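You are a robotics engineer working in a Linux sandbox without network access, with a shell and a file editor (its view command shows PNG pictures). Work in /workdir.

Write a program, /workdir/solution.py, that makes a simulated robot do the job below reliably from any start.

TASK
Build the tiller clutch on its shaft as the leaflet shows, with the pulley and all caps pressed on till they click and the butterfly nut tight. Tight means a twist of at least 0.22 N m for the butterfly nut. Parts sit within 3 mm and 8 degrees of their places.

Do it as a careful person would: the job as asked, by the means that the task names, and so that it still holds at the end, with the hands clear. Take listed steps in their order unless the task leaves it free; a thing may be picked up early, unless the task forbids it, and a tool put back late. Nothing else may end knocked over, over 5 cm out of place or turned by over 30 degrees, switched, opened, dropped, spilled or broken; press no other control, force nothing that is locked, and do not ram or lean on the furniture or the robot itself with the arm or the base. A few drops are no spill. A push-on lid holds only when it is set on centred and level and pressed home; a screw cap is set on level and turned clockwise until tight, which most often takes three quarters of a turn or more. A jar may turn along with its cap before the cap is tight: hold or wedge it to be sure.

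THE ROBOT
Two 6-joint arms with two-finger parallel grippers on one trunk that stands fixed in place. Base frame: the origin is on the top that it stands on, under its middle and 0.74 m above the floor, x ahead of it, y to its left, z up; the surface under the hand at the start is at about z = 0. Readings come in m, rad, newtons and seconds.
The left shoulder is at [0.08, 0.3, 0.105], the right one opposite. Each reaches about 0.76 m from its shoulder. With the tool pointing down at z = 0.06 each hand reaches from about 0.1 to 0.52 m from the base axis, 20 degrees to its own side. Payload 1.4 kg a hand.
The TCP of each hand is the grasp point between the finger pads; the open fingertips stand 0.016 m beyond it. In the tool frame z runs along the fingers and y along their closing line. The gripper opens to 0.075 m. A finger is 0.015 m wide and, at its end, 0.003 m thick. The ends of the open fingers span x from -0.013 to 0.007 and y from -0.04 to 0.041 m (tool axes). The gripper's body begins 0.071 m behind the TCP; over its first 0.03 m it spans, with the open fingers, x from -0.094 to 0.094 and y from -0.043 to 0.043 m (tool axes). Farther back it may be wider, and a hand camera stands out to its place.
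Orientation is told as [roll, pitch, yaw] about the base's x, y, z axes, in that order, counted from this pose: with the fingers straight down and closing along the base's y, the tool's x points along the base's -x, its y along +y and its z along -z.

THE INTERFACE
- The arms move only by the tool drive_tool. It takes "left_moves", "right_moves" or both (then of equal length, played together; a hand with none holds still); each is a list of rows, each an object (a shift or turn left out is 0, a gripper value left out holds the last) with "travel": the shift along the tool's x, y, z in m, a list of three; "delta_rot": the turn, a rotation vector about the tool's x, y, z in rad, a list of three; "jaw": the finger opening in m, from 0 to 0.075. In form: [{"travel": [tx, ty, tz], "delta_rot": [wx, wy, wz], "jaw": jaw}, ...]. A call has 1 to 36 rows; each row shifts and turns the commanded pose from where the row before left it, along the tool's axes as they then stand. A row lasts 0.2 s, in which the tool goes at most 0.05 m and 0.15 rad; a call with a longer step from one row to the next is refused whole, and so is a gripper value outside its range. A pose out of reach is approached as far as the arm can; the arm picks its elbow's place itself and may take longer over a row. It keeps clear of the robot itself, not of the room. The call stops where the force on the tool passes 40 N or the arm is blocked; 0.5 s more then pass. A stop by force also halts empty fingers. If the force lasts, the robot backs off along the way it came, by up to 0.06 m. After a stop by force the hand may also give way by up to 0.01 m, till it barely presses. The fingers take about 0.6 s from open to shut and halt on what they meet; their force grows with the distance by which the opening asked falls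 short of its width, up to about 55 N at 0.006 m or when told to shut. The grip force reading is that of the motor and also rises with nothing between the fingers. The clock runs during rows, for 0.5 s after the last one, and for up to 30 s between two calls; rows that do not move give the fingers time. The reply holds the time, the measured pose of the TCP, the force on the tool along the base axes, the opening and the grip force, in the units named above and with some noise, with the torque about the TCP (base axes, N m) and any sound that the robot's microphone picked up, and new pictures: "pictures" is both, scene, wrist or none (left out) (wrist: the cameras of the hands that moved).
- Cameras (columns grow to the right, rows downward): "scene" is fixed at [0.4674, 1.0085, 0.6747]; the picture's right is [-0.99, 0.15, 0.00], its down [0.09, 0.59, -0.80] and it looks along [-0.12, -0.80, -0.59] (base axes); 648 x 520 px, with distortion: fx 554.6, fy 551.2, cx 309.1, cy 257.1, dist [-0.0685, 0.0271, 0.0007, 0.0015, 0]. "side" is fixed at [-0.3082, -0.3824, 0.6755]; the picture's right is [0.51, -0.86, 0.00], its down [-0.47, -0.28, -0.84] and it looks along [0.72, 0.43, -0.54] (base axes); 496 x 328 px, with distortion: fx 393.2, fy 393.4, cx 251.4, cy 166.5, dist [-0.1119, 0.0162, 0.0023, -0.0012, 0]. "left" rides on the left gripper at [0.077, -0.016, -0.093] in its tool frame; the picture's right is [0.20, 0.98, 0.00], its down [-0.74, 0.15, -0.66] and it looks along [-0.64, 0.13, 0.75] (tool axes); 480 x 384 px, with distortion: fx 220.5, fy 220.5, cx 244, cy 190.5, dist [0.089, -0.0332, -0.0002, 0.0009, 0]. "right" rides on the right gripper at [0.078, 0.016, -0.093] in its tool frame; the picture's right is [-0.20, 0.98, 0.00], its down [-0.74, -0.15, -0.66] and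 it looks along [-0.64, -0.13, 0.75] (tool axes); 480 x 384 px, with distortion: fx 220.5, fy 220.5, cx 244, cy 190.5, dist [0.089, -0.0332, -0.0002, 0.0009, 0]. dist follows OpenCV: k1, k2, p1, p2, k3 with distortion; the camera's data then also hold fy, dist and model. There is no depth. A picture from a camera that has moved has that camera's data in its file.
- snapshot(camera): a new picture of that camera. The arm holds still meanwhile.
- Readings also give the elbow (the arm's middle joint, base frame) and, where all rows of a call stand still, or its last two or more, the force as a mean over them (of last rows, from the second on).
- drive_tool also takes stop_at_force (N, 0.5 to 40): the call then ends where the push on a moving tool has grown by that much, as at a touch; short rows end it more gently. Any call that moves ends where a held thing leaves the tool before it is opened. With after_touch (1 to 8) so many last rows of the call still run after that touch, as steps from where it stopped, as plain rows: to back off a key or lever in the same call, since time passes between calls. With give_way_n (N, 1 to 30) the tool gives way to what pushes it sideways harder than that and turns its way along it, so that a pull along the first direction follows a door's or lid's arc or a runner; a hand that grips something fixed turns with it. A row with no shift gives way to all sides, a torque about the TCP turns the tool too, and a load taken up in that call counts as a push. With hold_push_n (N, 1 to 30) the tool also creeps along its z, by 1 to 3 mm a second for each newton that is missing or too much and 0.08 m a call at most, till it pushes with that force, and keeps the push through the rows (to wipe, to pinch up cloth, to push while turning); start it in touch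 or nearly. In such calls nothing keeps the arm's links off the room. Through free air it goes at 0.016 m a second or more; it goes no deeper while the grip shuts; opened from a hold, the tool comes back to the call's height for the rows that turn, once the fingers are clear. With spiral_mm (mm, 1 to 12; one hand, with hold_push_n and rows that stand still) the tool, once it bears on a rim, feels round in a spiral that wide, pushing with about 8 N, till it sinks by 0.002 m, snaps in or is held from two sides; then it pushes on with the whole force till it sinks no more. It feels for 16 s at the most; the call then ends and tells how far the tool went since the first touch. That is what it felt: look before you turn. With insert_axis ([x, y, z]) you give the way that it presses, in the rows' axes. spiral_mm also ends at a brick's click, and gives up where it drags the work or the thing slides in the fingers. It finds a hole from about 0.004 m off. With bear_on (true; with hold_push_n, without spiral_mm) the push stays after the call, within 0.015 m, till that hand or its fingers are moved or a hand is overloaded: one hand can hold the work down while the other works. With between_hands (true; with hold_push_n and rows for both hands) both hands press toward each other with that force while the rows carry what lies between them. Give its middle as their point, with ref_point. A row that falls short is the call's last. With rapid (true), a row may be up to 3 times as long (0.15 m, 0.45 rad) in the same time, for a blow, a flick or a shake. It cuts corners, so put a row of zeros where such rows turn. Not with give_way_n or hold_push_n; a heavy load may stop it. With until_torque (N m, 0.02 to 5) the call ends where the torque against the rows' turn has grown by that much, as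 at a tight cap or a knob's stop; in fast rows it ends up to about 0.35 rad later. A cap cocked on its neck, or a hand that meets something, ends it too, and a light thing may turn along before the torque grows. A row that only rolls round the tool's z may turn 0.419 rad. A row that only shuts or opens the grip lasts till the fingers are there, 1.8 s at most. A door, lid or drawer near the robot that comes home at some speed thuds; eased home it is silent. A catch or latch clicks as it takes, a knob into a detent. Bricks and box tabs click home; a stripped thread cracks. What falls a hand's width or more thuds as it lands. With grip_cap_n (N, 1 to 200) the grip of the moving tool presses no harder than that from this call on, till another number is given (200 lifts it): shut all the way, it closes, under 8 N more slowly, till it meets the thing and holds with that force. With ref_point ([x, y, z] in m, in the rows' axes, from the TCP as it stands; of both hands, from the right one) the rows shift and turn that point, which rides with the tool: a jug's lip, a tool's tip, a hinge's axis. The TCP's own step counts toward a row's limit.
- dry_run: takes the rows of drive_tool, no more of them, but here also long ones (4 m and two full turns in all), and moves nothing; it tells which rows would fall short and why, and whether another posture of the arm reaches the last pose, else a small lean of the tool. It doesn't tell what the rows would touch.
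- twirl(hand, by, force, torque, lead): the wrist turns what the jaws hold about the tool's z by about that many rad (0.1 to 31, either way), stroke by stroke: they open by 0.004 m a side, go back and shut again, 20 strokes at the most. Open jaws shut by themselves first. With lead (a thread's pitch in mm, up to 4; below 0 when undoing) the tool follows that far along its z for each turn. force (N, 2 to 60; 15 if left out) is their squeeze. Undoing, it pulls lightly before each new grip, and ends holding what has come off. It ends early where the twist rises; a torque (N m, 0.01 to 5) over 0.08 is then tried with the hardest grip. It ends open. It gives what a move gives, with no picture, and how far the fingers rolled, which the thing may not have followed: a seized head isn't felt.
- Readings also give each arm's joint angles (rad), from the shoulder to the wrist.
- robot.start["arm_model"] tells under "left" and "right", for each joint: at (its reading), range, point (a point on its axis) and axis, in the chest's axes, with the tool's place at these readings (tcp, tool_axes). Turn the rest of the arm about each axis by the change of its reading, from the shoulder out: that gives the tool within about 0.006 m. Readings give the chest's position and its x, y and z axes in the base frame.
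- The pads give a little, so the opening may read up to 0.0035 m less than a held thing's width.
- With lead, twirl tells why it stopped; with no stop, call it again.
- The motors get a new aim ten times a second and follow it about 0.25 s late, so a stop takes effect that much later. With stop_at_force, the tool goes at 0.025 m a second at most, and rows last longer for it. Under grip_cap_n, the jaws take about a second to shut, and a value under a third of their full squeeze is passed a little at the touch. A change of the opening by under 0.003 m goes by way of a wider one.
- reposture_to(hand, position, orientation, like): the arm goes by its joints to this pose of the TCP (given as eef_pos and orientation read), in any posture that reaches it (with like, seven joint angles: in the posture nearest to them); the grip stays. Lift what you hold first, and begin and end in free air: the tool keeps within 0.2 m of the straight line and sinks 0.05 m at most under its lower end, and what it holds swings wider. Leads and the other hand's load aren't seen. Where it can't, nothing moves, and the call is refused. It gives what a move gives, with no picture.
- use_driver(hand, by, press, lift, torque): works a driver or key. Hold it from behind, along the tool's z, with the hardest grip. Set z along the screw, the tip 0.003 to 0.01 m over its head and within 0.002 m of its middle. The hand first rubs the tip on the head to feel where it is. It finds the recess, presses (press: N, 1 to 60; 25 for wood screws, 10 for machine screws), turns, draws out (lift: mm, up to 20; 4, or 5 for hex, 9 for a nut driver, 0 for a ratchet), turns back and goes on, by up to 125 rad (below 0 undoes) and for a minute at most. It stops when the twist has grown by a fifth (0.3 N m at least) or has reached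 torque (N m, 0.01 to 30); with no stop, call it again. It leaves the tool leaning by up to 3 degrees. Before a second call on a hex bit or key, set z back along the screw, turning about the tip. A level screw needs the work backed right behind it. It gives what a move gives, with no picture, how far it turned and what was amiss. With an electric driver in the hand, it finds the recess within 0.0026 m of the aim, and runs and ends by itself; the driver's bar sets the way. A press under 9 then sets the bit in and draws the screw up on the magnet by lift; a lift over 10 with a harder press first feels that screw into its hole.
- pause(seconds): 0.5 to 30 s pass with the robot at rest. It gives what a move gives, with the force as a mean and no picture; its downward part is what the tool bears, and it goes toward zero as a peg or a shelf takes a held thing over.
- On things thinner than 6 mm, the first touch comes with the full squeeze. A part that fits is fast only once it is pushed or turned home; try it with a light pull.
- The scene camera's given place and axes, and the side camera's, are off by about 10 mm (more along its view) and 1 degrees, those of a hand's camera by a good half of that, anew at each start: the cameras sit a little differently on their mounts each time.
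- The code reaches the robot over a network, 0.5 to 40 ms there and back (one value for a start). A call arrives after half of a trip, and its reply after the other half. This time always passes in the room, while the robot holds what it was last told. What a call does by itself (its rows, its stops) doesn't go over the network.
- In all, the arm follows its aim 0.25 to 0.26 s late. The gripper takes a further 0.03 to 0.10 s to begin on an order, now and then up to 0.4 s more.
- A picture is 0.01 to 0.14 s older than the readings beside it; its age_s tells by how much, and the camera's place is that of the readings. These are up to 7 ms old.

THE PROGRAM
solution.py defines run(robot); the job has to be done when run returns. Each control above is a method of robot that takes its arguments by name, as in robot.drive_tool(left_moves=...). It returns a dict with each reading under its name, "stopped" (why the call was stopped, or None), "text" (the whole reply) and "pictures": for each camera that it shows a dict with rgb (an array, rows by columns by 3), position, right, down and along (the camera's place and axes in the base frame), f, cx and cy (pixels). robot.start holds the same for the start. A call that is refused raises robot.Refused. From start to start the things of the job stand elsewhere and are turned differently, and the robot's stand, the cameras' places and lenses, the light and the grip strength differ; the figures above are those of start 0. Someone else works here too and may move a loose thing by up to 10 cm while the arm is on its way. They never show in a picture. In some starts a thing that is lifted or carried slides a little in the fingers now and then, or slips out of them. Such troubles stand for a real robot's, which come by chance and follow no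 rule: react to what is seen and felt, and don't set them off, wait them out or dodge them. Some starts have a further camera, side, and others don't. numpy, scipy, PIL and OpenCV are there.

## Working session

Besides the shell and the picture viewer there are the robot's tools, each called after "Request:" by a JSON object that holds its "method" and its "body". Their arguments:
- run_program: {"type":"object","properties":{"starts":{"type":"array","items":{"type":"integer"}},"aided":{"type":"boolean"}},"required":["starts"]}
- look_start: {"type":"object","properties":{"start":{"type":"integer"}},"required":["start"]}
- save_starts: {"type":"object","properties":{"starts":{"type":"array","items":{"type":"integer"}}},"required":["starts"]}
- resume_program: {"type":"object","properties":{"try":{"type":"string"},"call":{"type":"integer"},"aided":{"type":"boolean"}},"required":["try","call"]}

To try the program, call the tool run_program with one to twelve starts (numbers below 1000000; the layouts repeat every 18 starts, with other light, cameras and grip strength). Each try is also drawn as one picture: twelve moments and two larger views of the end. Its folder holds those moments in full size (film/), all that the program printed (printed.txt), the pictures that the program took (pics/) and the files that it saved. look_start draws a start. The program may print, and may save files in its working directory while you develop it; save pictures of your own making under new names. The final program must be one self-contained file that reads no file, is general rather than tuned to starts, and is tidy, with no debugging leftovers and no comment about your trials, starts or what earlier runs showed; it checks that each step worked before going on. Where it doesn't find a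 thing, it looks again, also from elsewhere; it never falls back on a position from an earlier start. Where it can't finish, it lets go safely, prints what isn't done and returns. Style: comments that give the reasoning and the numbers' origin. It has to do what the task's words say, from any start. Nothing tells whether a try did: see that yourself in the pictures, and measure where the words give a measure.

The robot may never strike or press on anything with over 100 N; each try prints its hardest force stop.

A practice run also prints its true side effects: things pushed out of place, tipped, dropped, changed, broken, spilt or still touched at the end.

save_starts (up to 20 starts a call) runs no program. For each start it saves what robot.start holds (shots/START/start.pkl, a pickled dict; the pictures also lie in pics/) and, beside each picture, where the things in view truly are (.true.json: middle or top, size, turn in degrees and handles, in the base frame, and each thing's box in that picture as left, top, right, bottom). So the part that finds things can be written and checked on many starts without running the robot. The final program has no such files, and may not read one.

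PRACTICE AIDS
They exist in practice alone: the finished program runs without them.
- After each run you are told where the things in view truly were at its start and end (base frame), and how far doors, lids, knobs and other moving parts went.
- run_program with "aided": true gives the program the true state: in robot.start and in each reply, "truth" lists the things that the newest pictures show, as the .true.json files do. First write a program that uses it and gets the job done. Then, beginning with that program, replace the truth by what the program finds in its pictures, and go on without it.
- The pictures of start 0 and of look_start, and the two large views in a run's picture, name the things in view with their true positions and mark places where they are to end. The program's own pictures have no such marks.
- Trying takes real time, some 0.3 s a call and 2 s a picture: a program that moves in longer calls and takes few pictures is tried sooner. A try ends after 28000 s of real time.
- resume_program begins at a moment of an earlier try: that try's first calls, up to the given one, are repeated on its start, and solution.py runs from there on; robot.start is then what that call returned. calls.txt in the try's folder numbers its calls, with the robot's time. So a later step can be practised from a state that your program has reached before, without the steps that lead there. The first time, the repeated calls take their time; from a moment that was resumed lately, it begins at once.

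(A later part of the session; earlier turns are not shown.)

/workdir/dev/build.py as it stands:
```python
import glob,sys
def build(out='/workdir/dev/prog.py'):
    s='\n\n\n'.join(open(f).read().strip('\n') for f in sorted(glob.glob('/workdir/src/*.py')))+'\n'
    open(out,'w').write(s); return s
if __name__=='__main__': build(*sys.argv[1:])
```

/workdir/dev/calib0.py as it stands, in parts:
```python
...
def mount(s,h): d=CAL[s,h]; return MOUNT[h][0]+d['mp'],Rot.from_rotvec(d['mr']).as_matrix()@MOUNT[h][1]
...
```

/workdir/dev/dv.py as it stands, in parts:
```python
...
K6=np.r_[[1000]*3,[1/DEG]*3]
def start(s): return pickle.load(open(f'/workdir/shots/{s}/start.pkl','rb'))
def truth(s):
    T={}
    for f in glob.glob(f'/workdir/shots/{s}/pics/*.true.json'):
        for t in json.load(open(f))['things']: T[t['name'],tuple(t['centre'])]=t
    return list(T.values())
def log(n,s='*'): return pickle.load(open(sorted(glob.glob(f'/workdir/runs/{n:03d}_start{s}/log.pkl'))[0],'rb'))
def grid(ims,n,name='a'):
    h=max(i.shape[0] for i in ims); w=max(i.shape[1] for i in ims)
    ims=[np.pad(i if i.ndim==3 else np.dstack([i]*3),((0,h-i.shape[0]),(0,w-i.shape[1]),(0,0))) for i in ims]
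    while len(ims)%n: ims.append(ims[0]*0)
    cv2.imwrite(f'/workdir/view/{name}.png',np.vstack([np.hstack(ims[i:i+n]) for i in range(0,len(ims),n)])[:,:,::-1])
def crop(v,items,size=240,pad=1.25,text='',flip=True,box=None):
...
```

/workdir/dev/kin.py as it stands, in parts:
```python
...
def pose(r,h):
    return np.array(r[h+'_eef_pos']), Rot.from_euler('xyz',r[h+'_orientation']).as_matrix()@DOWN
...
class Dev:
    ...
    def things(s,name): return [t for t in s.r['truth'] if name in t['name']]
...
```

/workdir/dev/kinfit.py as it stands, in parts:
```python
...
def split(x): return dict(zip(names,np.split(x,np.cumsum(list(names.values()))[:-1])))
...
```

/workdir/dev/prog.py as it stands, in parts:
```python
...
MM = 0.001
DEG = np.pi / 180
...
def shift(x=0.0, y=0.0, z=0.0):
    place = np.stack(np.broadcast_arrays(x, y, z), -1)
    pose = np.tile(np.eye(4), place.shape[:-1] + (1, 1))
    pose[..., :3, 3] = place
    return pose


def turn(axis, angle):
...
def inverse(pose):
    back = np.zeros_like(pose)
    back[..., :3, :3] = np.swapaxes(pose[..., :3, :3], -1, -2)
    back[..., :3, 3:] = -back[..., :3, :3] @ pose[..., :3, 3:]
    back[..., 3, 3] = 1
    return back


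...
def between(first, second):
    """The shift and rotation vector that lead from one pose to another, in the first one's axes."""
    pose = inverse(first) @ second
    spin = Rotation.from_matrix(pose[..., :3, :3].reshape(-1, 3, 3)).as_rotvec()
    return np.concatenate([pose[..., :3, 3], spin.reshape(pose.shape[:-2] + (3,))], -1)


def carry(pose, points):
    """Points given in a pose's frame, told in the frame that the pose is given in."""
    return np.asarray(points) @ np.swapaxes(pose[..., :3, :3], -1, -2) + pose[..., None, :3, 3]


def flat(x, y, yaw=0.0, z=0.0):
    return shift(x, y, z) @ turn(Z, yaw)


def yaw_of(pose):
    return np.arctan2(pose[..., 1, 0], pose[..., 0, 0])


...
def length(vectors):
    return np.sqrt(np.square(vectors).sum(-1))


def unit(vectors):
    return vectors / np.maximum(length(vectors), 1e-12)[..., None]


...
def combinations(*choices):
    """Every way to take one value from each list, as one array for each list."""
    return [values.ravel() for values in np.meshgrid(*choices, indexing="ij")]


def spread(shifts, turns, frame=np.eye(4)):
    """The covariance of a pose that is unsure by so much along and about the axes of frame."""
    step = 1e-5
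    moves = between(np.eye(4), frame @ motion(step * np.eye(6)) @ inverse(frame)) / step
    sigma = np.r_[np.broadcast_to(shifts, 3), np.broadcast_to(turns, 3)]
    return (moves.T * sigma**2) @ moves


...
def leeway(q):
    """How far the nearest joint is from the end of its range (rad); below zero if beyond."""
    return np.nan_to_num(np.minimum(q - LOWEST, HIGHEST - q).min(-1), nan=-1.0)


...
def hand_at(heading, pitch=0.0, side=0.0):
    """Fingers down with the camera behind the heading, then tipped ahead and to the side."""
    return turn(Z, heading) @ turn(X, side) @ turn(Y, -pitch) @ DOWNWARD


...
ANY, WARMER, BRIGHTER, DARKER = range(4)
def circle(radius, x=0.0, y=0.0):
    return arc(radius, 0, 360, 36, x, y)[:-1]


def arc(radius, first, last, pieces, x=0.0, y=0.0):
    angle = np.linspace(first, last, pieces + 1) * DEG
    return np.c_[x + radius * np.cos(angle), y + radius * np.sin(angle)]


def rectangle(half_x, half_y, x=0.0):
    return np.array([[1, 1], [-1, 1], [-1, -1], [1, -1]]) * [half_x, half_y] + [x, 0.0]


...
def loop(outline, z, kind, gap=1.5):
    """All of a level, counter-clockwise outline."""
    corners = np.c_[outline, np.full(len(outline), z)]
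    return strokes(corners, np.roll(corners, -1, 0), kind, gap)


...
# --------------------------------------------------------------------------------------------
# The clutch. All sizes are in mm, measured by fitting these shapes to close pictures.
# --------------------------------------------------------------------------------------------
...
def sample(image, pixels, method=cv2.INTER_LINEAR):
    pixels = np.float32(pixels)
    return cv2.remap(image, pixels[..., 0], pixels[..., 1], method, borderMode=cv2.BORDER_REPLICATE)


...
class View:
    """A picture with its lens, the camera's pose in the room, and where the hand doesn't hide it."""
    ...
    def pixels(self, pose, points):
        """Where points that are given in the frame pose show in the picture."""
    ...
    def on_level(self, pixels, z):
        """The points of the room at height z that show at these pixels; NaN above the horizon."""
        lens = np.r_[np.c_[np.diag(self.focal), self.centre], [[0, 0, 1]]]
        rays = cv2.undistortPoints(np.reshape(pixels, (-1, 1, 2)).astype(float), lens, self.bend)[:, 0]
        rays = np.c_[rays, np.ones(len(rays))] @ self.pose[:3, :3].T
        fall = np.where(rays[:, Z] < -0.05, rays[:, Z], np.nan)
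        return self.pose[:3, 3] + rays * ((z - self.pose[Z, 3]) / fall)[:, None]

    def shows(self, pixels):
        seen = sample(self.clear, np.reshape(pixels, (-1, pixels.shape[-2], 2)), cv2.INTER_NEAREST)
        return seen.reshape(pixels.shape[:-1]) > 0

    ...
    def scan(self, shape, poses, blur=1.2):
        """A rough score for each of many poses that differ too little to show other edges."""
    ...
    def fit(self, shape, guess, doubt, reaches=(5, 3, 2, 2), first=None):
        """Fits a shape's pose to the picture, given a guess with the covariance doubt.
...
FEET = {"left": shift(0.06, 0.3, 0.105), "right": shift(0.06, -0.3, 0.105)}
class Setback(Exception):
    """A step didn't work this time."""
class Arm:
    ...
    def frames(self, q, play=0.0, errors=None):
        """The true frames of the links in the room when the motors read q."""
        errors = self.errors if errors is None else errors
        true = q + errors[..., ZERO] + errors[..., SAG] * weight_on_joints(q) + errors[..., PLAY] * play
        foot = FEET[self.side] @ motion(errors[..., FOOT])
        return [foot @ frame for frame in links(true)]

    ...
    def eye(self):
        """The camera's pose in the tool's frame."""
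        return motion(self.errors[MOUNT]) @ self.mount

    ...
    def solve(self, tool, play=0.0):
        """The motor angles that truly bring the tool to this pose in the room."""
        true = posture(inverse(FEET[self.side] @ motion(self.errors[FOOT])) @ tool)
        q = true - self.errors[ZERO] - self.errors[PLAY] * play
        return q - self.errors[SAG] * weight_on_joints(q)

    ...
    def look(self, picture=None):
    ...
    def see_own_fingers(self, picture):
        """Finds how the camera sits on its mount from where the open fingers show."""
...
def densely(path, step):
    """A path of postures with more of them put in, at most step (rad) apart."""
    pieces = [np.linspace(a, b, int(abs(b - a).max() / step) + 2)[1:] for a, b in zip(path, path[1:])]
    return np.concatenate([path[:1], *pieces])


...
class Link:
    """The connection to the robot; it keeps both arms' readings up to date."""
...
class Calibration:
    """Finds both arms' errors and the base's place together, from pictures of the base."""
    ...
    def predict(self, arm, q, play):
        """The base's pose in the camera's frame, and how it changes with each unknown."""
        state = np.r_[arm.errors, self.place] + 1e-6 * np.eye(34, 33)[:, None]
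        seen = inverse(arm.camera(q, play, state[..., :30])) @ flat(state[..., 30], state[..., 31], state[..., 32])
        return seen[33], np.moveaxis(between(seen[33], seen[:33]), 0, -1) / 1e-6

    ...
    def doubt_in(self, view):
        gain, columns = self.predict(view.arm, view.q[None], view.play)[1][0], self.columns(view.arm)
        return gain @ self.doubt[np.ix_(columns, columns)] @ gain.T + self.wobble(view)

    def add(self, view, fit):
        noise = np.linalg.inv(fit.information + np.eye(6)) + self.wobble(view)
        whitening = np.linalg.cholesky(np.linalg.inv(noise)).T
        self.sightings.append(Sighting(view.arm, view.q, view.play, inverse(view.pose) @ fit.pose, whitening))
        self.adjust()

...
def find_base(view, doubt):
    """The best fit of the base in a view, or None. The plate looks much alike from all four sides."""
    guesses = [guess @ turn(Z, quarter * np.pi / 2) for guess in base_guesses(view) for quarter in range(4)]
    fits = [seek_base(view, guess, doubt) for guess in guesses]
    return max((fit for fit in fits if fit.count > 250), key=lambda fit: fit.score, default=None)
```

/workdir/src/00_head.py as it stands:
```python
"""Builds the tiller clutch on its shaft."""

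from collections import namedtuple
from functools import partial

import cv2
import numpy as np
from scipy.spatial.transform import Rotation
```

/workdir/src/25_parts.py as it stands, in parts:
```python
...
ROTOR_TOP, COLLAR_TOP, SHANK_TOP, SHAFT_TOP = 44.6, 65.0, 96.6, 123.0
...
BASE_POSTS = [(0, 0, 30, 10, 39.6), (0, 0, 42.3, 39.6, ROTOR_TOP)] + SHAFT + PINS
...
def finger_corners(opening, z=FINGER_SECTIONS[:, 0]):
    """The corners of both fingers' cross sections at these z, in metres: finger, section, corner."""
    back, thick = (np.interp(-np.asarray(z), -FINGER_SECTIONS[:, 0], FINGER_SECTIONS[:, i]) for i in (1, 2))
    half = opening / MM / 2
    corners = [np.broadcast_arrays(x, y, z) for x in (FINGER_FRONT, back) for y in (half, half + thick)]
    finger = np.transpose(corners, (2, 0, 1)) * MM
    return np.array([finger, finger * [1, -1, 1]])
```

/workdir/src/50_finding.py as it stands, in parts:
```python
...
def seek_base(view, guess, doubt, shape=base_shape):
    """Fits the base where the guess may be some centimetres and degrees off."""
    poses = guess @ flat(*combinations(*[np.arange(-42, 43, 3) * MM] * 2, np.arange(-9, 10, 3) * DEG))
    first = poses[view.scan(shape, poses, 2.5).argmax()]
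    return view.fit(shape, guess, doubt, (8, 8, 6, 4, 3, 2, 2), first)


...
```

View /workdir/view/a.png

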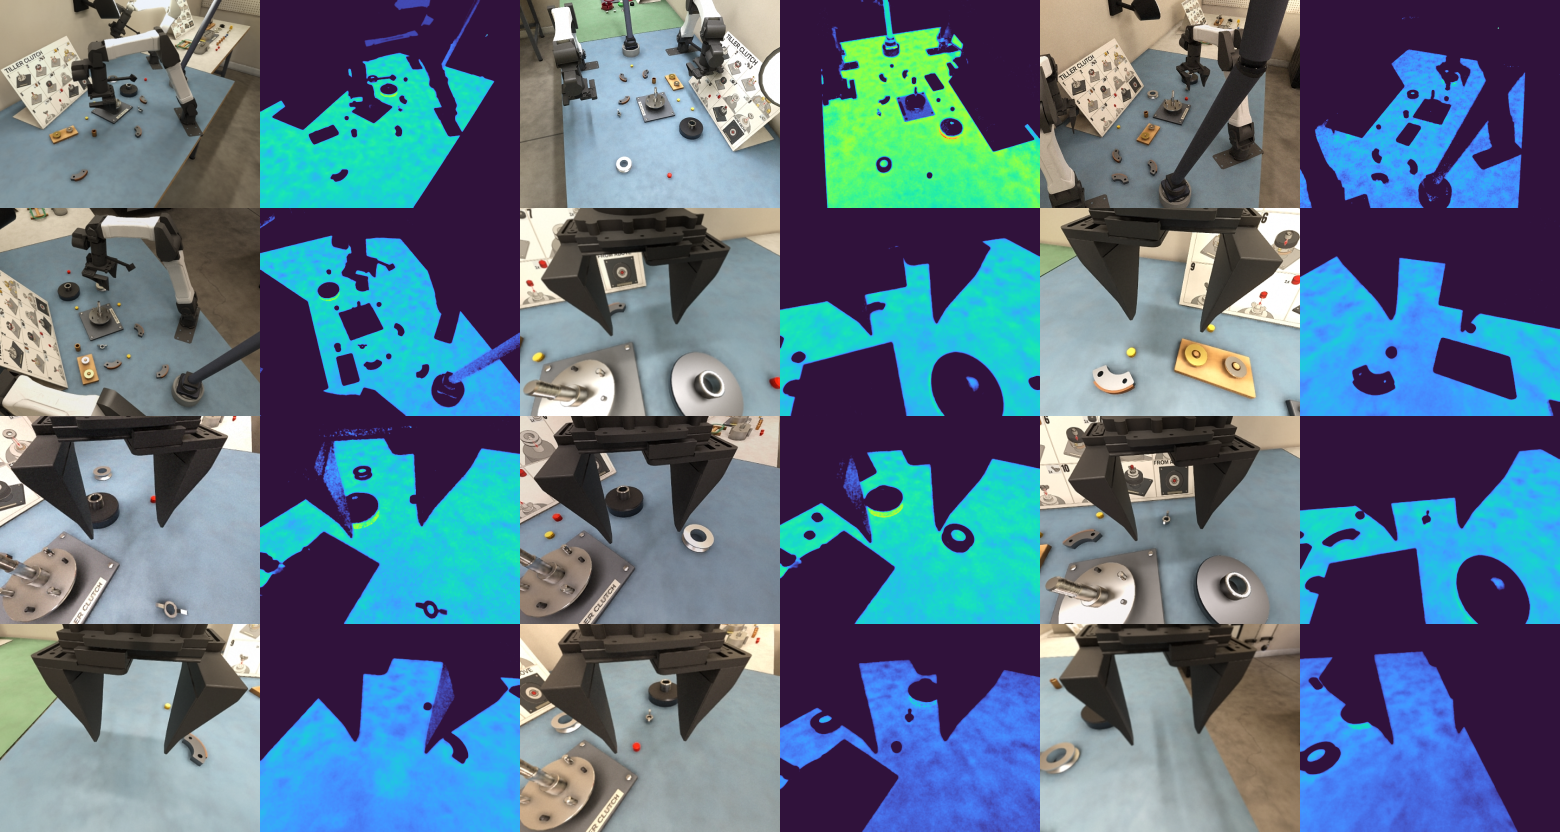

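```bash
cd /workdir/dev; cat > t4.py <<'E'
from dv import *
ims=[]; B={}
for s in range(20):
    v=View(start(s)['pictures']['scene']); t=time.time(); f=find_base(v,spread([.03,.03,.002],[.02,.02,.2])); B[s]=f.pose
    for l in [x for x in truth(s) if 'leaflet' in x['name']][:1]:
        Lf=inverse(f.pose)@flat(*l['centre'][:2],l['yaw']*DEG)
        if s>12: print(s,round(f.score,2),f.pose[:3,3]*1000,round(yaw_of(f.pose)/DEG,1),'leaflet',Lf[:2,3]*1000,round(yaw_of(Lf)/DEG,1))
    x,y=np.meshgrid(np.arange(.6,-.5,-.005),np.arange(.9,-.9,-.005),indexing='ij')
    P=flat(*v.on_level(v.pixels(f.pose,[[0,0,0]]),0)[0,:2],yaw_of(f.pose)); B[s]=P
    px=v.pixels(P,np.dstack([x,y,0*x])); im=sample(v.rgb,px)*v.shows(px)[...,None]; im[::20,::20]=[255,0,0]; im[1::20,::20]=[255,0,0]; cv2.putText(im,str(s),(5,20),0,.7,(255,0,0),2)
    if s in (0,1,4,6,7,8,9,11,12,14,15,17): ims.append(im)
grid(ims,4); pickle.dump(B,open('B.pkl','wb'))
R=[]
for s,u in ((4,(622,132)),(6,(612,206)),(13,(604,112))):
    v=View(start(s)['pictures']['scene']); n,lab=cv2.connectedComponents(np.uint8(v.rgb.min(2)>225)); m=np.uint8(lab==lab[u[1],u[0]])
    c=cv2.findContours(m,0,1)[0][0][:,0]; c=c[c[:,0]<645]
    from scipy.optimize import least_squares
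    def res(x):
        P=B[s]@shift(*x[:3])@turn(Z,x[3])@turn(Y,x[4]); o=v.pixels(P,np.c_[arc(x[5],0,360,600),np.zeros(601)]); return length(c[:,None]-o).min(1)
    e=cv2.fitEllipse(c); a=carry(inverse(B[s]),np.r_[[v.pose[:3,3]],v.on_level([e[0]],.55),v.on_level([e[0]],.45)]); print(s,e,a)
E
python3 t4.py
```

```text
14 0.67 [ 368.54 -217.62    1.63] 44.2 leaflet [317.82 -71.27] -88.2
15 0.75 [438.94  19.81   8.95] 89.4 leaflet [ 299.09 -102.07] -88.4
16 0.69 [ 391.33 -158.7     6.92] 45.1 leaflet [305.82  51.18] -88.1
17 0.68 [388.93  61.12  10.54] 90.0 leaflet [306.82 -34.19] -90.0
18 0.58 [379.26 155.97   4.48] -44.3 leaflet [288.37 116.44] -80.7
19 0.58 [398.56  23.47   8.78] 90.6 leaflet [309.63   7.86] -95.5
4 ((632.1692504882812, 134.8353729248047), (113.9744644165039, 135.98220825195312), 51.849674224853516) [[-0.42 -0.56  0.79]
 [-0.01 -0.42  0.55]
 [ 0.16 -0.36  0.45]]
6 ((621.5975341796875, 207.6451873779297), (100.64945983886719, 114.44644165039062), 77.8813705444336) [[-0.46 -0.85  1.05]
 [ 0.1  -0.45  0.55]
 [ 0.21 -0.37  0.45]]
13 ((607.40576171875, 106.62641143798828), (110.27452087402344, 125.24895477294922), 27.34215545654297) [[-0.56 -0.54  0.77]
 [-0.08 -0.42  0.55]
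 [ 0.14 -0.36  0.45]]
```

View /workdir/view/a.png

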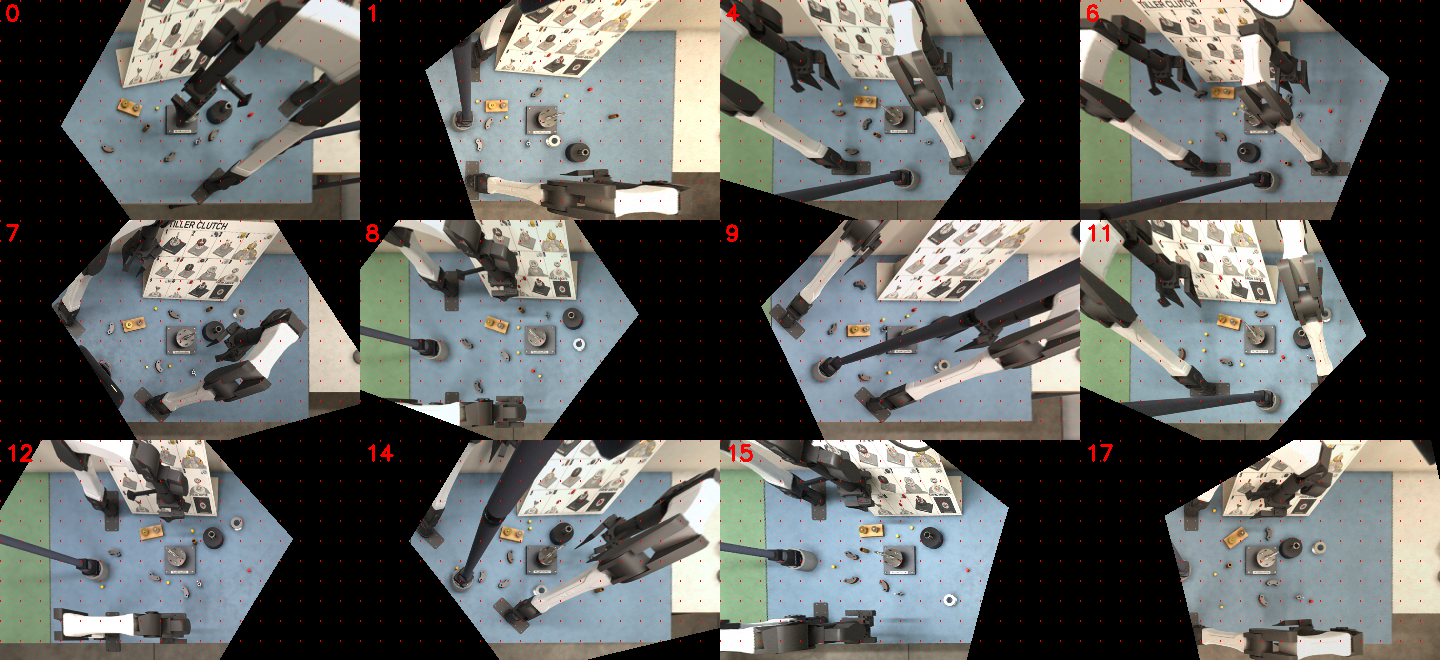

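```bash
cd /workdir/dev; cat > t5.py <<'E'
from dv import *
from scipy.optimize import least_squares
B=pickle.load(open('B.pkl','rb')); D=[]
for s,u in ((4,(622,132)),(6,(612,206)),(13,(604,112)),(15,(635,190))):
    v=View(start(s)['pictures']['scene']); n,lab=cv2.connectedComponents(np.uint8(v.rgb.min(2)>215)); m=np.uint8(lab==lab[u[1],u[0]])
    c=cv2.findContours(m,0,1)[0][0][:,0]; D.append((s,v,c[c[:,0]<645][::3]))
fr=lambda x:shift(*x[:3])@turn(Z,x[3])@turn(Y,x[4])
def res(x): return np.concatenate([length(c[:,None]-v.pixels(B[s]@fr(x),np.c_[arc(x[5],0,360,900),np.zeros(901)])).min(1) for s,v,c in D])
for t0 in (.6,1.2,1.9):
    r=least_squares(res,[.13,-.37,.47,3.3,t0,.07],diff_step=1e-3); print(r.x,r.cost/len(r.fun))
ims=[]
for s in (0,5,9,16,18,6):
    v=View(start(s)['pictures']['scene']); c=v.pixels(B[s],[[.25,-.37,.45]])[0]
    g=np.transpose(combinations(np.arange(0,501,50),[-370],np.arange(300,601,50)))
    ims.append(crop(v,[(lambda e:loop(circle(r.x[5]*1000),0,0,6),B[s]@fr(r.x)),(lambda e:np.c_[g,g,g[:,0]],B[s])],400,flip=False,box=np.array([c-130,c+130]),text=str(s)))
grid(ims,3)
E
python3 t5.py
```

```text
[ 0.25 -0.33  0.4   3.23  1.09  0.08] 3.709629051449475
[ 0.25 -0.33  0.4   3.23  1.09  0.08] 3.7098554794410017
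[ 0.25 -0.33  0.4   3.23  1.09  0.08] 3.7096921074277884
```

View /workdir/view/a.png

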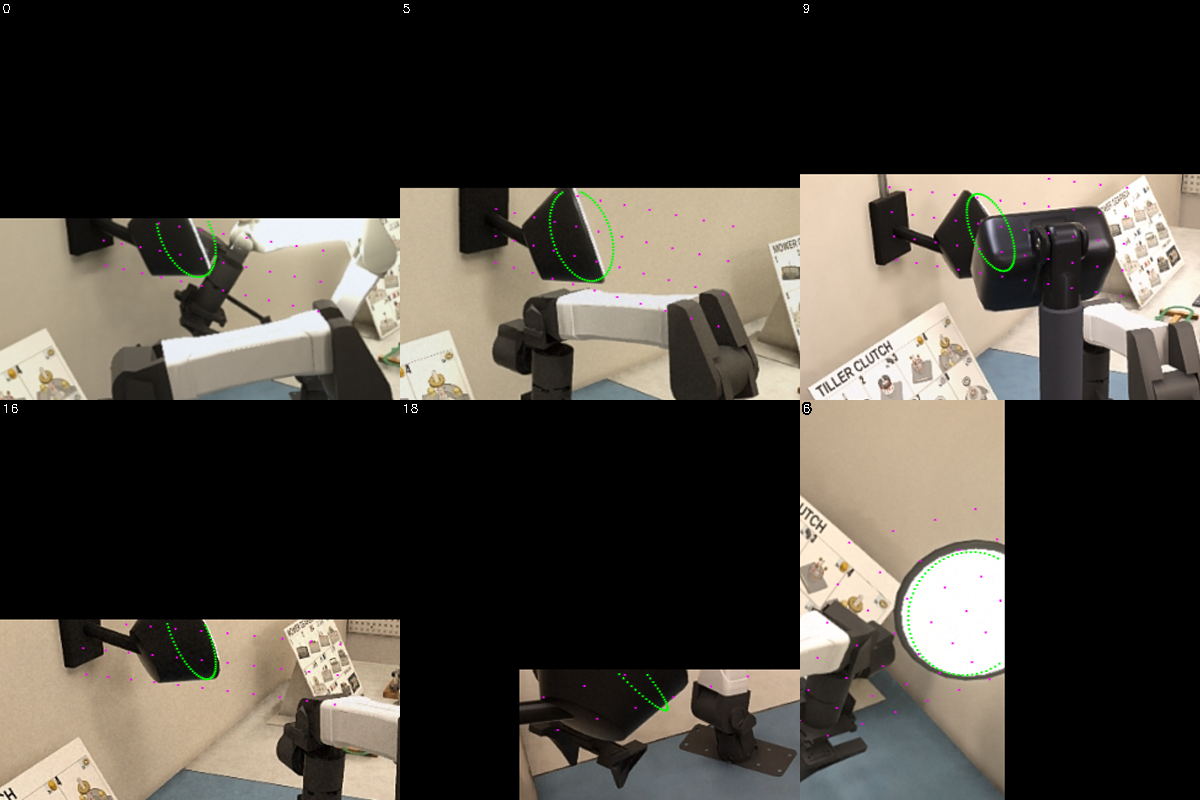

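```bash
cd /workdir/src
cat > 60_room.py <<'E'
# --------------------------------------------------------------------------------------------
# Keeping clear. The arms are sets of balls; all else is boxes with rounded upright edges.
# --------------------------------------------------------------------------------------------

Solid = namedtuple("Solid", "pose half rounding")

# On free moves the soft arm strays up to 12 mm from its path.
TRAVEL_GAP = 0.02


def box(pose, xs, ys, zs):
    """A box between these limits (mm) in the frame pose."""
    limits = np.array([xs, ys, zs]) * MM
    return Solid(pose @ shift(*limits.mean(1)), np.ptp(limits, axis=1) / 2, 0.0)


def cylinder(pose, x, y, radius, low, high):
    return box(pose, (x, x), (y, y), (low, high))._replace(rounding=radius * MM)


def distance_to(solid, points):
    beyond = abs(carry(inverse(solid.pose), points)) - solid.half
    sideways = length(np.maximum(beyond[:, :2], 0)) + np.minimum(beyond[:, :2].max(1), 0) - solid.rounding
    beyond = np.c_[sideways, beyond[:, Z]]
    return length(np.maximum(beyond, 0)) + np.minimum(beyond.max(1), 0)


def robot_solids():
    """The table top, and the mast that leans back between the arms."""
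    return [
        box(np.eye(4), (-2000, 2000), (-2000, 2000), (-1000, 0)),
        cylinder(np.eye(4), 0, 0, 52, 0, 35),
        cylinder(np.eye(4), 0, 0, 42, 0, 90),
        cylinder(shift(z=0.07) @ turn(Y, -MAST_LEAN), 0, 0, 28, 0, 700),
    ]


MAST_LEAN = 20 * DEG


def bench_solids(base):
    """The wall and its lamp. The base is bolted to the bench, so they are measured from it."""
    lamp = base @ shift(0.25, -0.33, 0.4) @ turn(Y, -62 * DEG)
    return [
        box(base, (440, 1500), (-2000, 2000), (0, 2000)),
        cylinder(lamp, 0, 0, 100, -30, 10),
        box(base, (260, 440), (-420, -240), (305, 470)),
    ]


def leaflet_solids(leaflet):
    return [
        box(leaflet @ SHEET, (-213, 213), (-3, SHEET_HEIGHT + 3), (-10, 3)),
        box(leaflet, (-210, 210), (-97, 97), (0, 8)),
    ]


def link_balls(arm, opening):
    """For each link, balls (x, y, z, radius) that cover it with some 5 mm to spare.

    The fingers get nothing to spare, since they have to go close to things.
    """
    upper = [(0, 0, z, 46) for z in (20, 70, 120, 170, 220)] + [(0, 0, 264, 54)]
    fore = [(-35, 0, 30, 50)] + [(-60, 0, z, 42) for z in (65, 100, 135, 170, 205)]
    wrist = [(0, 0, 0, 49), (0, 0, 37, 40), (-50, 0, 45, 38), (-68, 0, 74, 46)]
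    hand = [(0, 0, z, 35) for z in (0, 28, 56)]
    side = np.sign(arm.mount[Y, 3])
    tool = [(x, y, -76, 18) for x in (-82, -58, -33, -8) for y in (-33, -11, 11, 33)]
    tool += [(x, side * (6 + x / 8), -114, 14) for x in (0, 22, 44, 66)] + [(89, side * 18, -107, 23)]
    sections = finger_corners(opening, np.array([14.4, 10, 5, 0, -7, -14, -22, -31, -42, -55]))[0] / MM
    for (front, inner, z), (_, outer, _), (back, _, _), _ in sections:
        radius = (outer - inner) / 2
        for x in np.linspace(front - radius, back + radius, 2 + int((front - back) / max(12, 3 * radius))):
            tool += [(x, sign * (inner + radius), z, radius) for sign in (1, -1)]
    return [np.array(balls) * MM for balls in (upper, fore, wrist, hand, tool)]


def balls_at(arm, q, opening, load=()):
    """The centres (posture, ball, xyz) and radii of an arm's balls; load is points in the tool's frame."""
    balls = link_balls(arm, opening)
    balls[-1] = np.r_[balls[-1], np.c_[np.reshape(load, (-1, 3)), np.zeros(len(load))]]
    centres = [carry(frame, own[:, :3]) for frame, own in zip(arm.frames(np.reshape(q, (-1, 6))), balls)]
    return np.concatenate(centres, 1), np.concatenate(balls)[:, 3]


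def gaps(arm, q, solids, opening, load=(), enough=0.04):
    """How far each ball stays from the solids and from the other arm, counted up to enough."""
    centres, radii = balls_at(arm, q, opening, load)
    points, sizes = centres.reshape(-1, 3), np.tile(radii, len(centres))
    gap = np.full(len(points), enough)
    for solid in solids:
        reach = abs(solid.pose[:3, :3]) @ (solid.half + [solid.rounding, solid.rounding, 0]) + enough
        near = np.arange(len(points))
        for axis in (Z, Y, X):
            near = near[abs(points[near, axis] - solid.pose[axis, 3]) < reach[axis] + sizes[near]]
        gap[near] = np.minimum(gap[near], distance_to(solid, points[near]) - sizes[near])
    other = next(one for one in arm.link.arms if one is not arm)
    others, other_radii = balls_at(other, other.q, other.opening)
    near = np.flatnonzero(((points > others.min(1) - 0.15) & (points < others.max(1) + 0.15)).all(1))
    for size in (0.025, 0.055):
        tree = cKDTree(others[0][(other_radii > 0.025) == (size > 0.025)])
        gap[near] = np.minimum(gap[near], tree.query(points[near], distance_upper_bound=0.15)[0] - size - sizes[near])
    gap = gap.reshape(len(centres), -1)
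    # The hand must also keep off its own upper arm and the foot under it.
    hand = centres[:, 16:]
    foot = distance_to(cylinder(FEET[arm.side], 0, 0, 48, -105, 0), hand.reshape(-1, 3)).reshape(hand.shape[:2])
    axis = centres[:, 5:6] - centres[:, :1]
    share = np.clip(((hand - centres[:, :1]) * axis).sum(-1) / np.square(axis).sum(-1), 0, 1)
    upper = length(hand - centres[:, :1] - share[..., None] * axis) - radii[0]
    gap[:, 16:] = np.minimum(gap[:, 16:], np.minimum(foot, upper) - radii[16:])
    return gap


def route(arm, goal, solids, load=(), margin=TRAVEL_GAP):
    """Postures that lead clear of everything to the goal: the shortest way through a random net.

    Where an end lies closer to something than the margin, the way has to lead away from it.
    """
    opening = max(arm.opening, arm.jaw)
    ends = np.array([arm.q, goal])
    end_gaps = gaps(arm, ends, solids, opening, load)

    def clear(q):
        need = end_gaps - 2 * MM + 0.03 * abs(q[:, None] - ends).max(-1, keepdims=True)
        return (gaps(arm, q, solids, opening, load) >= np.minimum(margin, need.min(1))).all(1)

    if clear(densely(ends, 0.03)).all():
        return ends[1:]
    random = np.random.default_rng(0)
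    for count, scatter in ((60, 0.25), (120, 0.6)):
        share = np.clip(random.uniform(-0.4, 1.4, (count, 1)), 0, 1)
        nodes = ends[0] + share * (ends[1] - ends[0])
        nodes[:, 1:5] += random.uniform(0, 1, (count, 1)) ** 2 * (TUCKED - nodes)[:, 1:5]
        nodes += random.normal(size=nodes.shape) * random.uniform(0, scatter, (count, 1))
        lifted = arm.solve(shift(z=np.array([[0.02], [0.05], [0.09]])) @ arm.frames(ends)[-1]).reshape(-1, 6)
        nodes = np.r_[lifted, nodes]
        nodes = nodes[leeway(nodes) > 0.03]
        nodes = np.r_[ends, nodes[clear(nodes) & (nodes[:, 2] < 2.9) & (nodes[:, 2] > 0.5)]]
        cost, proven = length((nodes[:, None] - nodes) * JOINT_COSTS) + 0.05, set()
        while np.isfinite((found := dijkstra(cost, indices=1, return_predecessors=True))[0][0]):
            path = [0]
            while path[-1] != 1:
                path.append(found[1][path[-1]])
            for a, b in zip(path, path[1:]):
                if (a, b) not in proven and not clear(densely(nodes[[a, b]], 0.03)).all():
                    cost[a, b] = cost[b, a] = np.inf
                    break
                proven.add((a, b))
            else:
                return nodes[path[1:]]
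    if margin > TRAVEL_GAP / 2:
        return route(arm, goal, solids, load, margin / 2)
    raise Setback(f"the {arm.side} arm finds no clear way")


# Drawn in and up: the hand passes over the leaflet, and stays within 0.25 m of the arm's foot.
TUCKED = np.array([0, -0.55, 1.55, 1.4, 0, 0])
JOINT_COSTS = np.array([1, 1, 0.8, 0.6, 0.5, 0.4])
E
sed -i 's/^from scipy.spatial.transform import Rotation/from scipy.sparse.csgraph import dijkstra\nfrom scipy.spatial import cKDTree\nfrom scipy.spatial.transform import Rotation/' 00_head.py
cat >> 25_parts.py <<'E'


# The leaflet's frame lies under its middle with y toward its back; the sheet leans that way.
SHEET = shift(0, -0.094, 0.005) @ turn(X, 57 * DEG)
SHEET_HEIGHT = 310


def leaflet_shape(eye):
    edges = loop(rectangle(210, SHEET_HEIGHT / 2) + [0, SHEET_HEIGHT / 2], 0, BRIGHTER, 7)
    return np.c_[carry(SHEET, edges[:, :3] * MM) / MM, edges[:, 3:6] @ SHEET[:3, :3].T, edges[:, 6]]
E
cd ../dev; cat > t6.py <<'E'
from dv import *
class Fake: Refused=KeyError
ims=[];O=[]
for s in range(20):
    rb=Fake(); rb.start=start(s); link=Link(rb); v=View(rb.start['pictures']['scene'])
    for l in [x for x in truth(s) if 'leaflet' in x['name']][:1]:
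        P=flat(*l['centre'][:2],l['yaw']*DEG); G=P@flat(*combinations(*[np.arange(-40,41,3)*MM]*2)); f=v.fit(leaflet_shape,P,spread(.02,.03),(10,8,5,3,2),G[v.scan(leaflet_shape,G,2.5).argmax()]); O.append(np.r_[between(P@SHEET,f.pose@SHEET)*K6,f.score])
    if s in (3,6,8,13):
        im=v.rgb.copy()
        for a in link.arms:
            c,r=balls_at(a,a.q,.075)
            for u,d,k in zip(v.pixels(np.eye(4),c[0]),carry(inverse(v.pose),c[0])[:,2],r): cv2.circle(im,tuple(np.int32(u).tolist()),int(k/d*v.focal[0]),(0,255,0),1)
        for so in robot_solids()[1:]:
            for z in np.linspace(-1,1,2+int(so.half[2]/.04)): cv2.polylines(im,[np.int32(v.pixels(so.pose,np.c_[circle(so.rounding),np.full(36,z*so.half[2])]))],True,(255,0,0))
        if s!=13:
          for u in v.pixels(f.pose,v.edges(leaflet_shape,f.pose)[:,:3]): cv2.circle(im,tuple(np.int32(u).tolist()),1,(255,0,255))
        ims.append(im)
print(np.median(O,0),np.std(O,0)); grid(ims,2)
E
python3 t6.py
```

```text
[  4.16  -1.68 -20.21   3.99  -1.25   0.1    0.74] [23.06 14.66 12.67  1.04  1.93  0.82  0.1 ]
```

View /workdir/view/a.png

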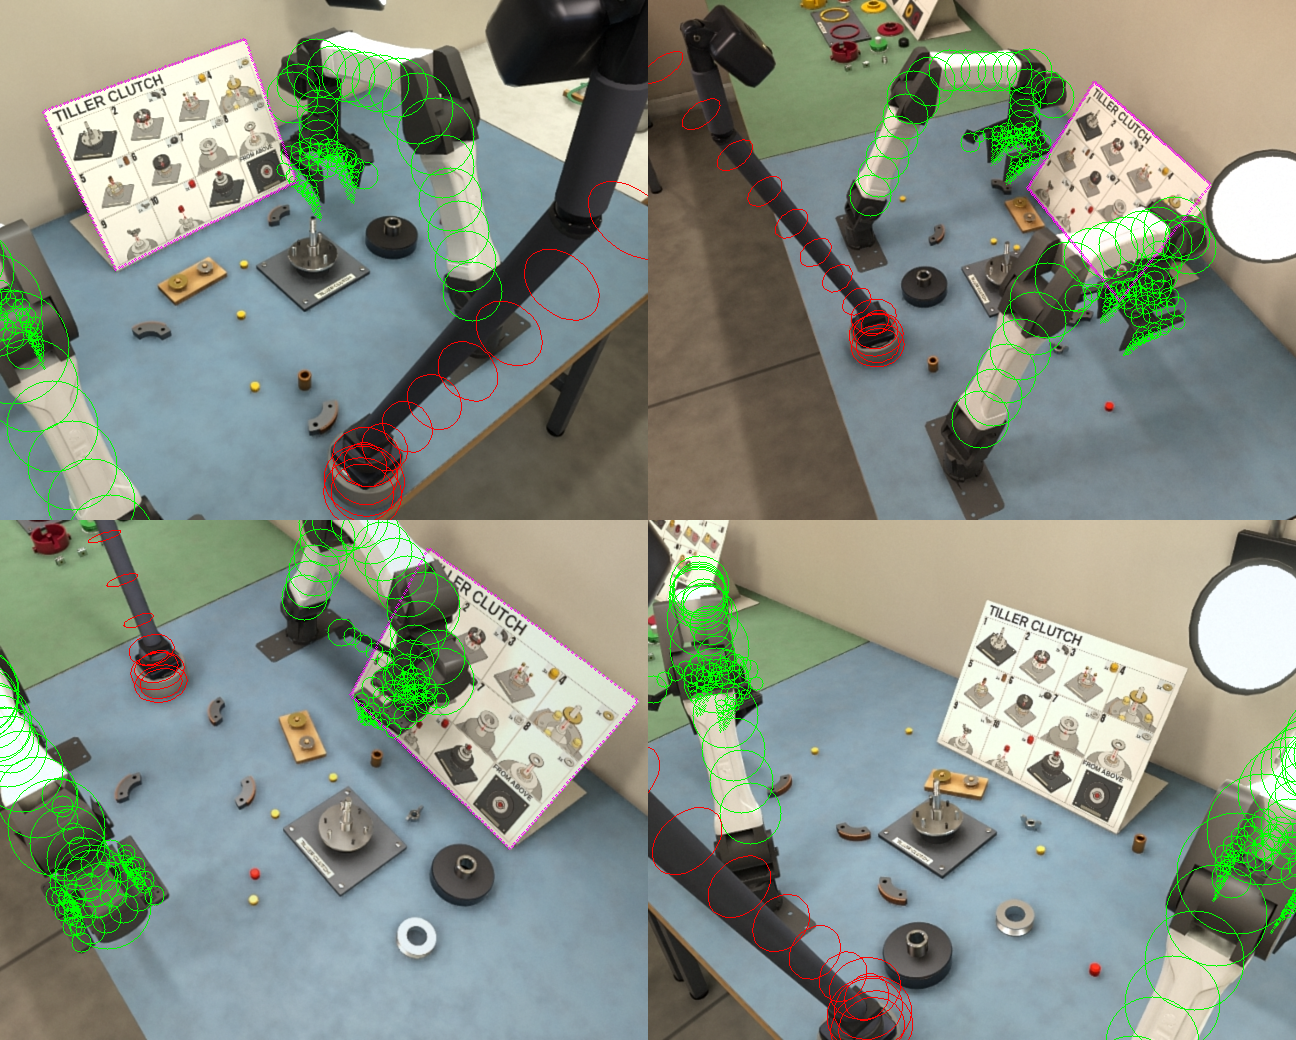

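```bash
cd /workdir/src
sed -i 's/^MAST_LEAN = 20 \* DEG/MAST_LEAN = 17 * DEG/' 60_room.py
sed -i 's/^SHEET = .*/SHEET = shift(0, -0.095, 0.003) @ turn(X, 62 * DEG)/; s/^SHEET_HEIGHT = 310/SHEET_HEIGHT = 297/' 25_parts.py
cat >> 50_finding.py <<'E'


def find_leaflet(views, base):
    """The leaflet stands somewhere behind the base, facing it. Gives its pose and a score."""
    grid = combinations(np.arange(0.2, 0.39, 0.01), np.arange(-0.32, 0.321, 0.01), np.arange(-114, -65, 3) * DEG)
    poses = base @ flat(*grid)
    for blur, step in ((4.0, 3 * MM), (2.0, 1 * MM), (1.2, 0.0)):
        scores = sum(view.scan(leaflet_shape, poses, blur) for view in views)
        best = poses[scores.argmax()]
        poses = best @ flat(*combinations(*np.outer([1, 1, 3], np.arange(-5, 6) * step)))
    return best, scores.max()
E
cat > 70_bench.py <<'E'
# --------------------------------------------------------------------------------------------
# What is known of the bench, and the looking that keeps it up to date.
# --------------------------------------------------------------------------------------------


class Bench:
    def __init__(self, robot):
        self.link = Link(robot)
        self.arms = self.link.arms
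        self.random = np.random.default_rng(1)
        self.calibration = self.leaflet = None
        self.fixed_cameras = {}
        self.things = []

    @property
    def base(self):
        return self.calibration.base

    def solids(self, but=None, close=False):
        """All there is to keep clear of. Unless close, the clutch counts as one plain block."""
        solids = robot_solids()
        if self.calibration:
            solids += bench_solids(self.base) + [box(self.base, (-70, 70), (-75, 75), (0, 14))]
            solids += [cylinder(self.base, *post) for post in (BASE_POSTS if close else [(0, 0, 43, 0, 65), (0, 0, 8, 0, SHAFT_TOP)])]
        if self.leaflet is not None:
            solids += leaflet_solids(self.leaflet)
        for thing in self.things:
            if thing is not but and thing.pose is not None:
                solids += [cylinder(thing.pose, *post) for post in thing.kind.posts]
        return solids

    def travel(self, arm, goal, held=None, margin=TRAVEL_GAP):
        load = held.load() if held else ()
        arm.follow(route(arm, goal, self.solids(but=held), load, margin))

    def park(self, arm, margin=TRAVEL_GAP):
        """Tucks an arm away, turned from the other arm as far as there is room."""
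        outward = np.sign(FEET[arm.side][Y, 3])
        options = TUCKED + np.outer(np.arange(-0.2, 1.25, 0.1), [outward, 0, 0, 0, 0, 0])
        room = gaps(arm, options, self.solids(), 0.075, enough=0.06)[:, 1:].min(1)
        goal = options[np.argmax(room - 0.01 * abs(options[:, 0] - 0.6 * outward))]
        if abs(goal - arm.q).max() > 0.15:
            self.travel(arm, goal, margin=margin)

    def viewpoints(self, arm, point, nearest, farthest, margin, count=120):
        """Random postures whose camera has the point in the half of its picture without fingers."""
        draw = partial(self.random.uniform, size=4000)
        tools = hand_at(draw(-np.pi, np.pi), draw(-0.4, 0.7), draw(-0.6, 0.6))
        distance = nearest + (farthest - nearest) * draw(0, 1) ** 2
        sight = unit(np.c_[draw(-0.3, 0.3), draw(-0.5, -0.35), np.ones(4000)]) * distance[:, None]
        tools[:, :3, 3] = point - carry(tools @ arm.eye, sight[:, None])[:, 0]
        rise = unit((tools @ arm.eye)[:, :3, 3] - point)[:, Z]
        q = arm.solve(tools)
        q = q[(leeway(q) > 0.1) & (q[:, 2] > 0.6) & (rise > 0.5)][: 3 * count]
        if len(q):
            q = q[gaps(arm, q, self.solids(), 0.075, enough=margin)[:, 2:].min(1) >= margin][:count]
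        return q

    def get_bearings(self):
        pictures = self.link.robot.start["pictures"]
        for arm in self.arms:
            if arm.see_own_fingers(pictures[arm.side]) < 0.45:
                raise Setback(f"the {arm.side} camera doesn't show its fingers")
        views = {name: View(picture) for name, picture in pictures.items() if name not in FEET}
        fits = {name: find_base(view, spread(0.012, 1.2 * DEG)) for name, view in views.items()}
        fits = {name: fit for name, fit in fits.items() if fit and fit.score > 0.4}
        self.calibration = Calibration(self.arms, max(fits.values(), key=lambda fit: fit.score).pose)
        for name, fit in fits.items():
            views[name].pose = self.base @ inverse(fit.pose) @ views[name].pose
        self.leaflet, score = find_leaflet([views[name] for name in fits], self.base)
        print("leaflet", score, {name: fit.score for name, fit in fits.items()})
        for arm in self.arms:
            self.park(arm, 0.035)
        for arm in self.arms:
            self.calibrate(arm)
            self.park(arm)

    def calibrate(self, arm, views=8):
        """Looks at the base from the postures about which the least is known."""
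        seen = 0
        for _ in range(2 * views):
            q = self.viewpoints(arm, self.base[:3, 3] + [0, 0, 0.035], 0.19, 0.45, 0.05 if seen < 2 else 0.03)
            poses, gain = self.calibration.predict(arm, q, np.zeros(6))
            columns = self.calibration.columns(arm)
            far = length(poses[:, :3, 3])[:, None] / 0.2
            gain = gain / np.where(np.arange(6) < 3, 0.4 * MM * far**2, 0.12 * DEG * far)[..., None]
            news = np.linalg.slogdet(np.eye(6) + gain @ self.calibration.doubt[np.ix_(columns, columns)] @ np.swapaxes(gain, 1, 2))[1]
            try:
                self.travel(arm, q[news.argmax()], margin=0.035 if seen < 2 else TRAVEL_GAP)
            except Setback as setback:
                print(setback)
                continue
            view = arm.look()
            doubt = 4 * self.calibration.doubt_in(view) + spread(3 * MM, 0.5 * DEG)
            fit = seek_base(view, self.base, doubt)
            print(arm.side, np.round(between(self.base, fit.pose) * np.repeat([1000, 57.3], 3), 1), round(fit.score, 2), fit.count)
            if fit.score > 0.42 and fit.count > 250:
                self.calibration.add(view, fit)
                seen += 1
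            if seen == views:
                return
        raise Setback(f"the {arm.side} hand's camera can't make out the base")
E
cd ../dev; cat > harness.py <<'E'
from dv import *
import traceback
class Rec:
    def __init__(s,robot,n0=0):
        s._r=robot; s.start=robot.start; s.Refused=robot.Refused; s.log=[dict(robot.start,name='start',args={},tag='')]; s.tag=''; s.n=n0; s.t={}
    def __getattr__(s,name):
        if name.startswith('_'): raise AttributeError(name)
        def f(**k):
            t=time.time(); s.n+=1
            try: r=getattr(s._r,name)(**k)
            except s.Refused as e: s.log.append(dict(name=name,args=k,tag=s.tag,refused=str(e),n=s.n)); raise
            a=s.t.setdefault(name,[0,0]); a[0]+=1; a[1]+=time.time()-t
            s.log.append(dict(r,name=name,args=k,tag=s.tag,n=s.n)); return r
        return f
    def __reduce__(s): return (type(None),())
    def save(s): pickle.dump(s.log,open('log.pkl','wb')); print({k:(a,round(b)) for k,(a,b) in s.t.items()},'cpu',round(time.process_time()))
def extra(r): return [l for l in r.get('text','').split('\n') if l and not l.startswith(('left_','right_','clock','chest','stops so')) and 'joints allow' not in l]
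def checkpoint(b,name=''):
    n=b.link.robot.n; pickle.dump(b,open(f'ck{n}.pkl','wb')); print('== ck',n,name)
def restore(rec,run,n):
    b=pickle.load(open(glob.glob(f'/workdir/runs/{run}*/ck{n}.pkl')[0],'rb')); b.link.robot=rec; rec.n=n; return b
def guarded(f):
    def run(robot):
        rec=Rec(robot)
        try: f(rec)
        except Exception: print(traceback.format_exc()[-900:])
        rec.save()
    return run
class Sim:
    """kinematic stand-in for offline tests"""
    Refused=KeyError
    def __init__(s,st): s.start=st
E
cat > t7.py <<'E'
from harness import *
def follow(a,path,pace=1):
    P=densely(np.r_[[a.q],path],.03); g=gaps(a,P,b.solids(),.075,enough=.1)[:,1:].min(1); print('  ',a.side,len(path),'gap',np.round(np.array([g[0],g.min(),g[-1]])*1000),round(path[-1][0],1),end=''); a.q=path[-1]
Arm.follow=follow; Bench.calibrate=lambda s,a:print(' vp',len(s.viewpoints(a,s.base[:3,3],.19,.45,.05)),end=''); prog.print=lambda *a:print(round(a[1],2),end='')
for s in range(20):
    b=Bench(Sim(start(s))); t=time.time(); print(s,end=' ')
    try: b.get_bearings()
    except Setback as e: print(e,end='')
    l=[between(flat(*l['centre'][:2],l['yaw']*DEG),b.leaflet)[[0,1,5]]*K6[[0,1,5]] for l in truth(s) if 'leaflet' in l['name']]; print(*np.round(l),round(time.time()-t))
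E
python3 t7.py
```

```text
0 0.98   left 1 gap [49. 49. 69.] 0.6   right 2 gap [-26. -26.  68.] -0.7 vp 76 vp 120[-8.  4.  0.] 4
1 1.22   left 2 gap [17. 17. 65.] 0.0   right 1 gap [78. 69. 69.] -0.6 vp 90 vp 118[28. 17.  1.] 4
2 0.53   left 2 gap [39. 39. 69.] 0.6   right 1 gap [48. 48. 69.] -0.6 vp 120 vp 80[-4. 15.  7.] 4
3 1.06   left 1 gap [87. 69. 69.] 0.6   right 1 gap [37. 37. 69.] -0.6 vp 120 vp 45[-0. 15. -1.] 4
4 0.47   left 1 gap [84. 69. 69.] 0.6   right 3 gap [-7. -7. 69.] -0.6 vp 74 vp 83[-1. -3. -1.] 4
5 0.95   left 1 gap [89. 69. 69.] 0.6   right 1 gap [48. 48. 69.] -0.6 vp 120 vp 46[-13.  -9.  -1.] 4
6 0.41   left 1 gap [68. 68. 69.] 0.6   right 3 gap [-7. -7. 69.] -0.6 vp 64 vp 91[-20.   1.  -3.] 4
7 0.5   left 2 gap [-23. -23.  69.] 0.6   right 1 gap [46. 46. 69.] -0.6 vp 120 vp 77[ 7. -1. -1.] 4
8 0.87   left 1 gap [45. 45. 67.] 0.0   right 1 gap [86. 69. 69.] -0.6 vp 114 vp 120[-9. -3.  0.] 4
9 1.04   left 2 gap [34. 34. 69.] 0.6   right 1 gap [40. 40. 69.] -0.6 vp 120 vp 71[16. -7. -2.] 4
10 0.88   left 1 gap [89. 69. 69.] 0.6   right 1 gap [35. 35. 69.] -0.6 vp 120 vp 45[16.  7. -2.] 4
11 0.55   left 1 gap [70. 69. 69.] 0.6   right 2 gap [ 6.  6. 69.] -0.6 vp 83 vp 84[18. -1. -0.] 4
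12 0.9   left 1 gap [65. 60. 65.] 0.2   right 1 gap [85. 69. 69.] -0.6 vp 87 vp 120[12. 13. -2.] 4
13 1.09   left 1 gap [87. 69. 69.] 0.6   right 1 gap [83. 69. 69.] -0.6 vp 51 vp 1204
14 0.48   left 2 gap [ 1.  1. 69.] 0.6   right 1 gap [32. 32. 69.] -0.6 vp 120 vp 57[17.  0. -0.] 4
15 0.38   left 1 gap [36. 36. 69.] 0.1   right 1 gap [85. 69. 69.] -0.6 vp 115 vp 120[ 19. -14. -29.] 4
16 1.08   left 1 gap [-18. -18.  69.] 0.6   right 1 gap [64. 64. 69.] -0.6 vp 120 vp 77[-15.  11.  -0.] 4
17 0.95   left 1 gap [38. 38. 62.] 0.1   right 1 gap [84. 69. 69.] -0.6 vp 98 vp 120[12.  6. -1.] 4
18 0.9   left 1 gap [56. 56. 69.] 0.6   right 3 gap [-44. -44.  69.] -0.8 vp 68 vp 117[10.  2.  0.] 4
19 0.73   left 1 gap [35. 35. 62.] 0.0   right 1 gap [84. 69. 69.] -0.6 vp 94 vp 110[ 5. 12. -0.] 4
```

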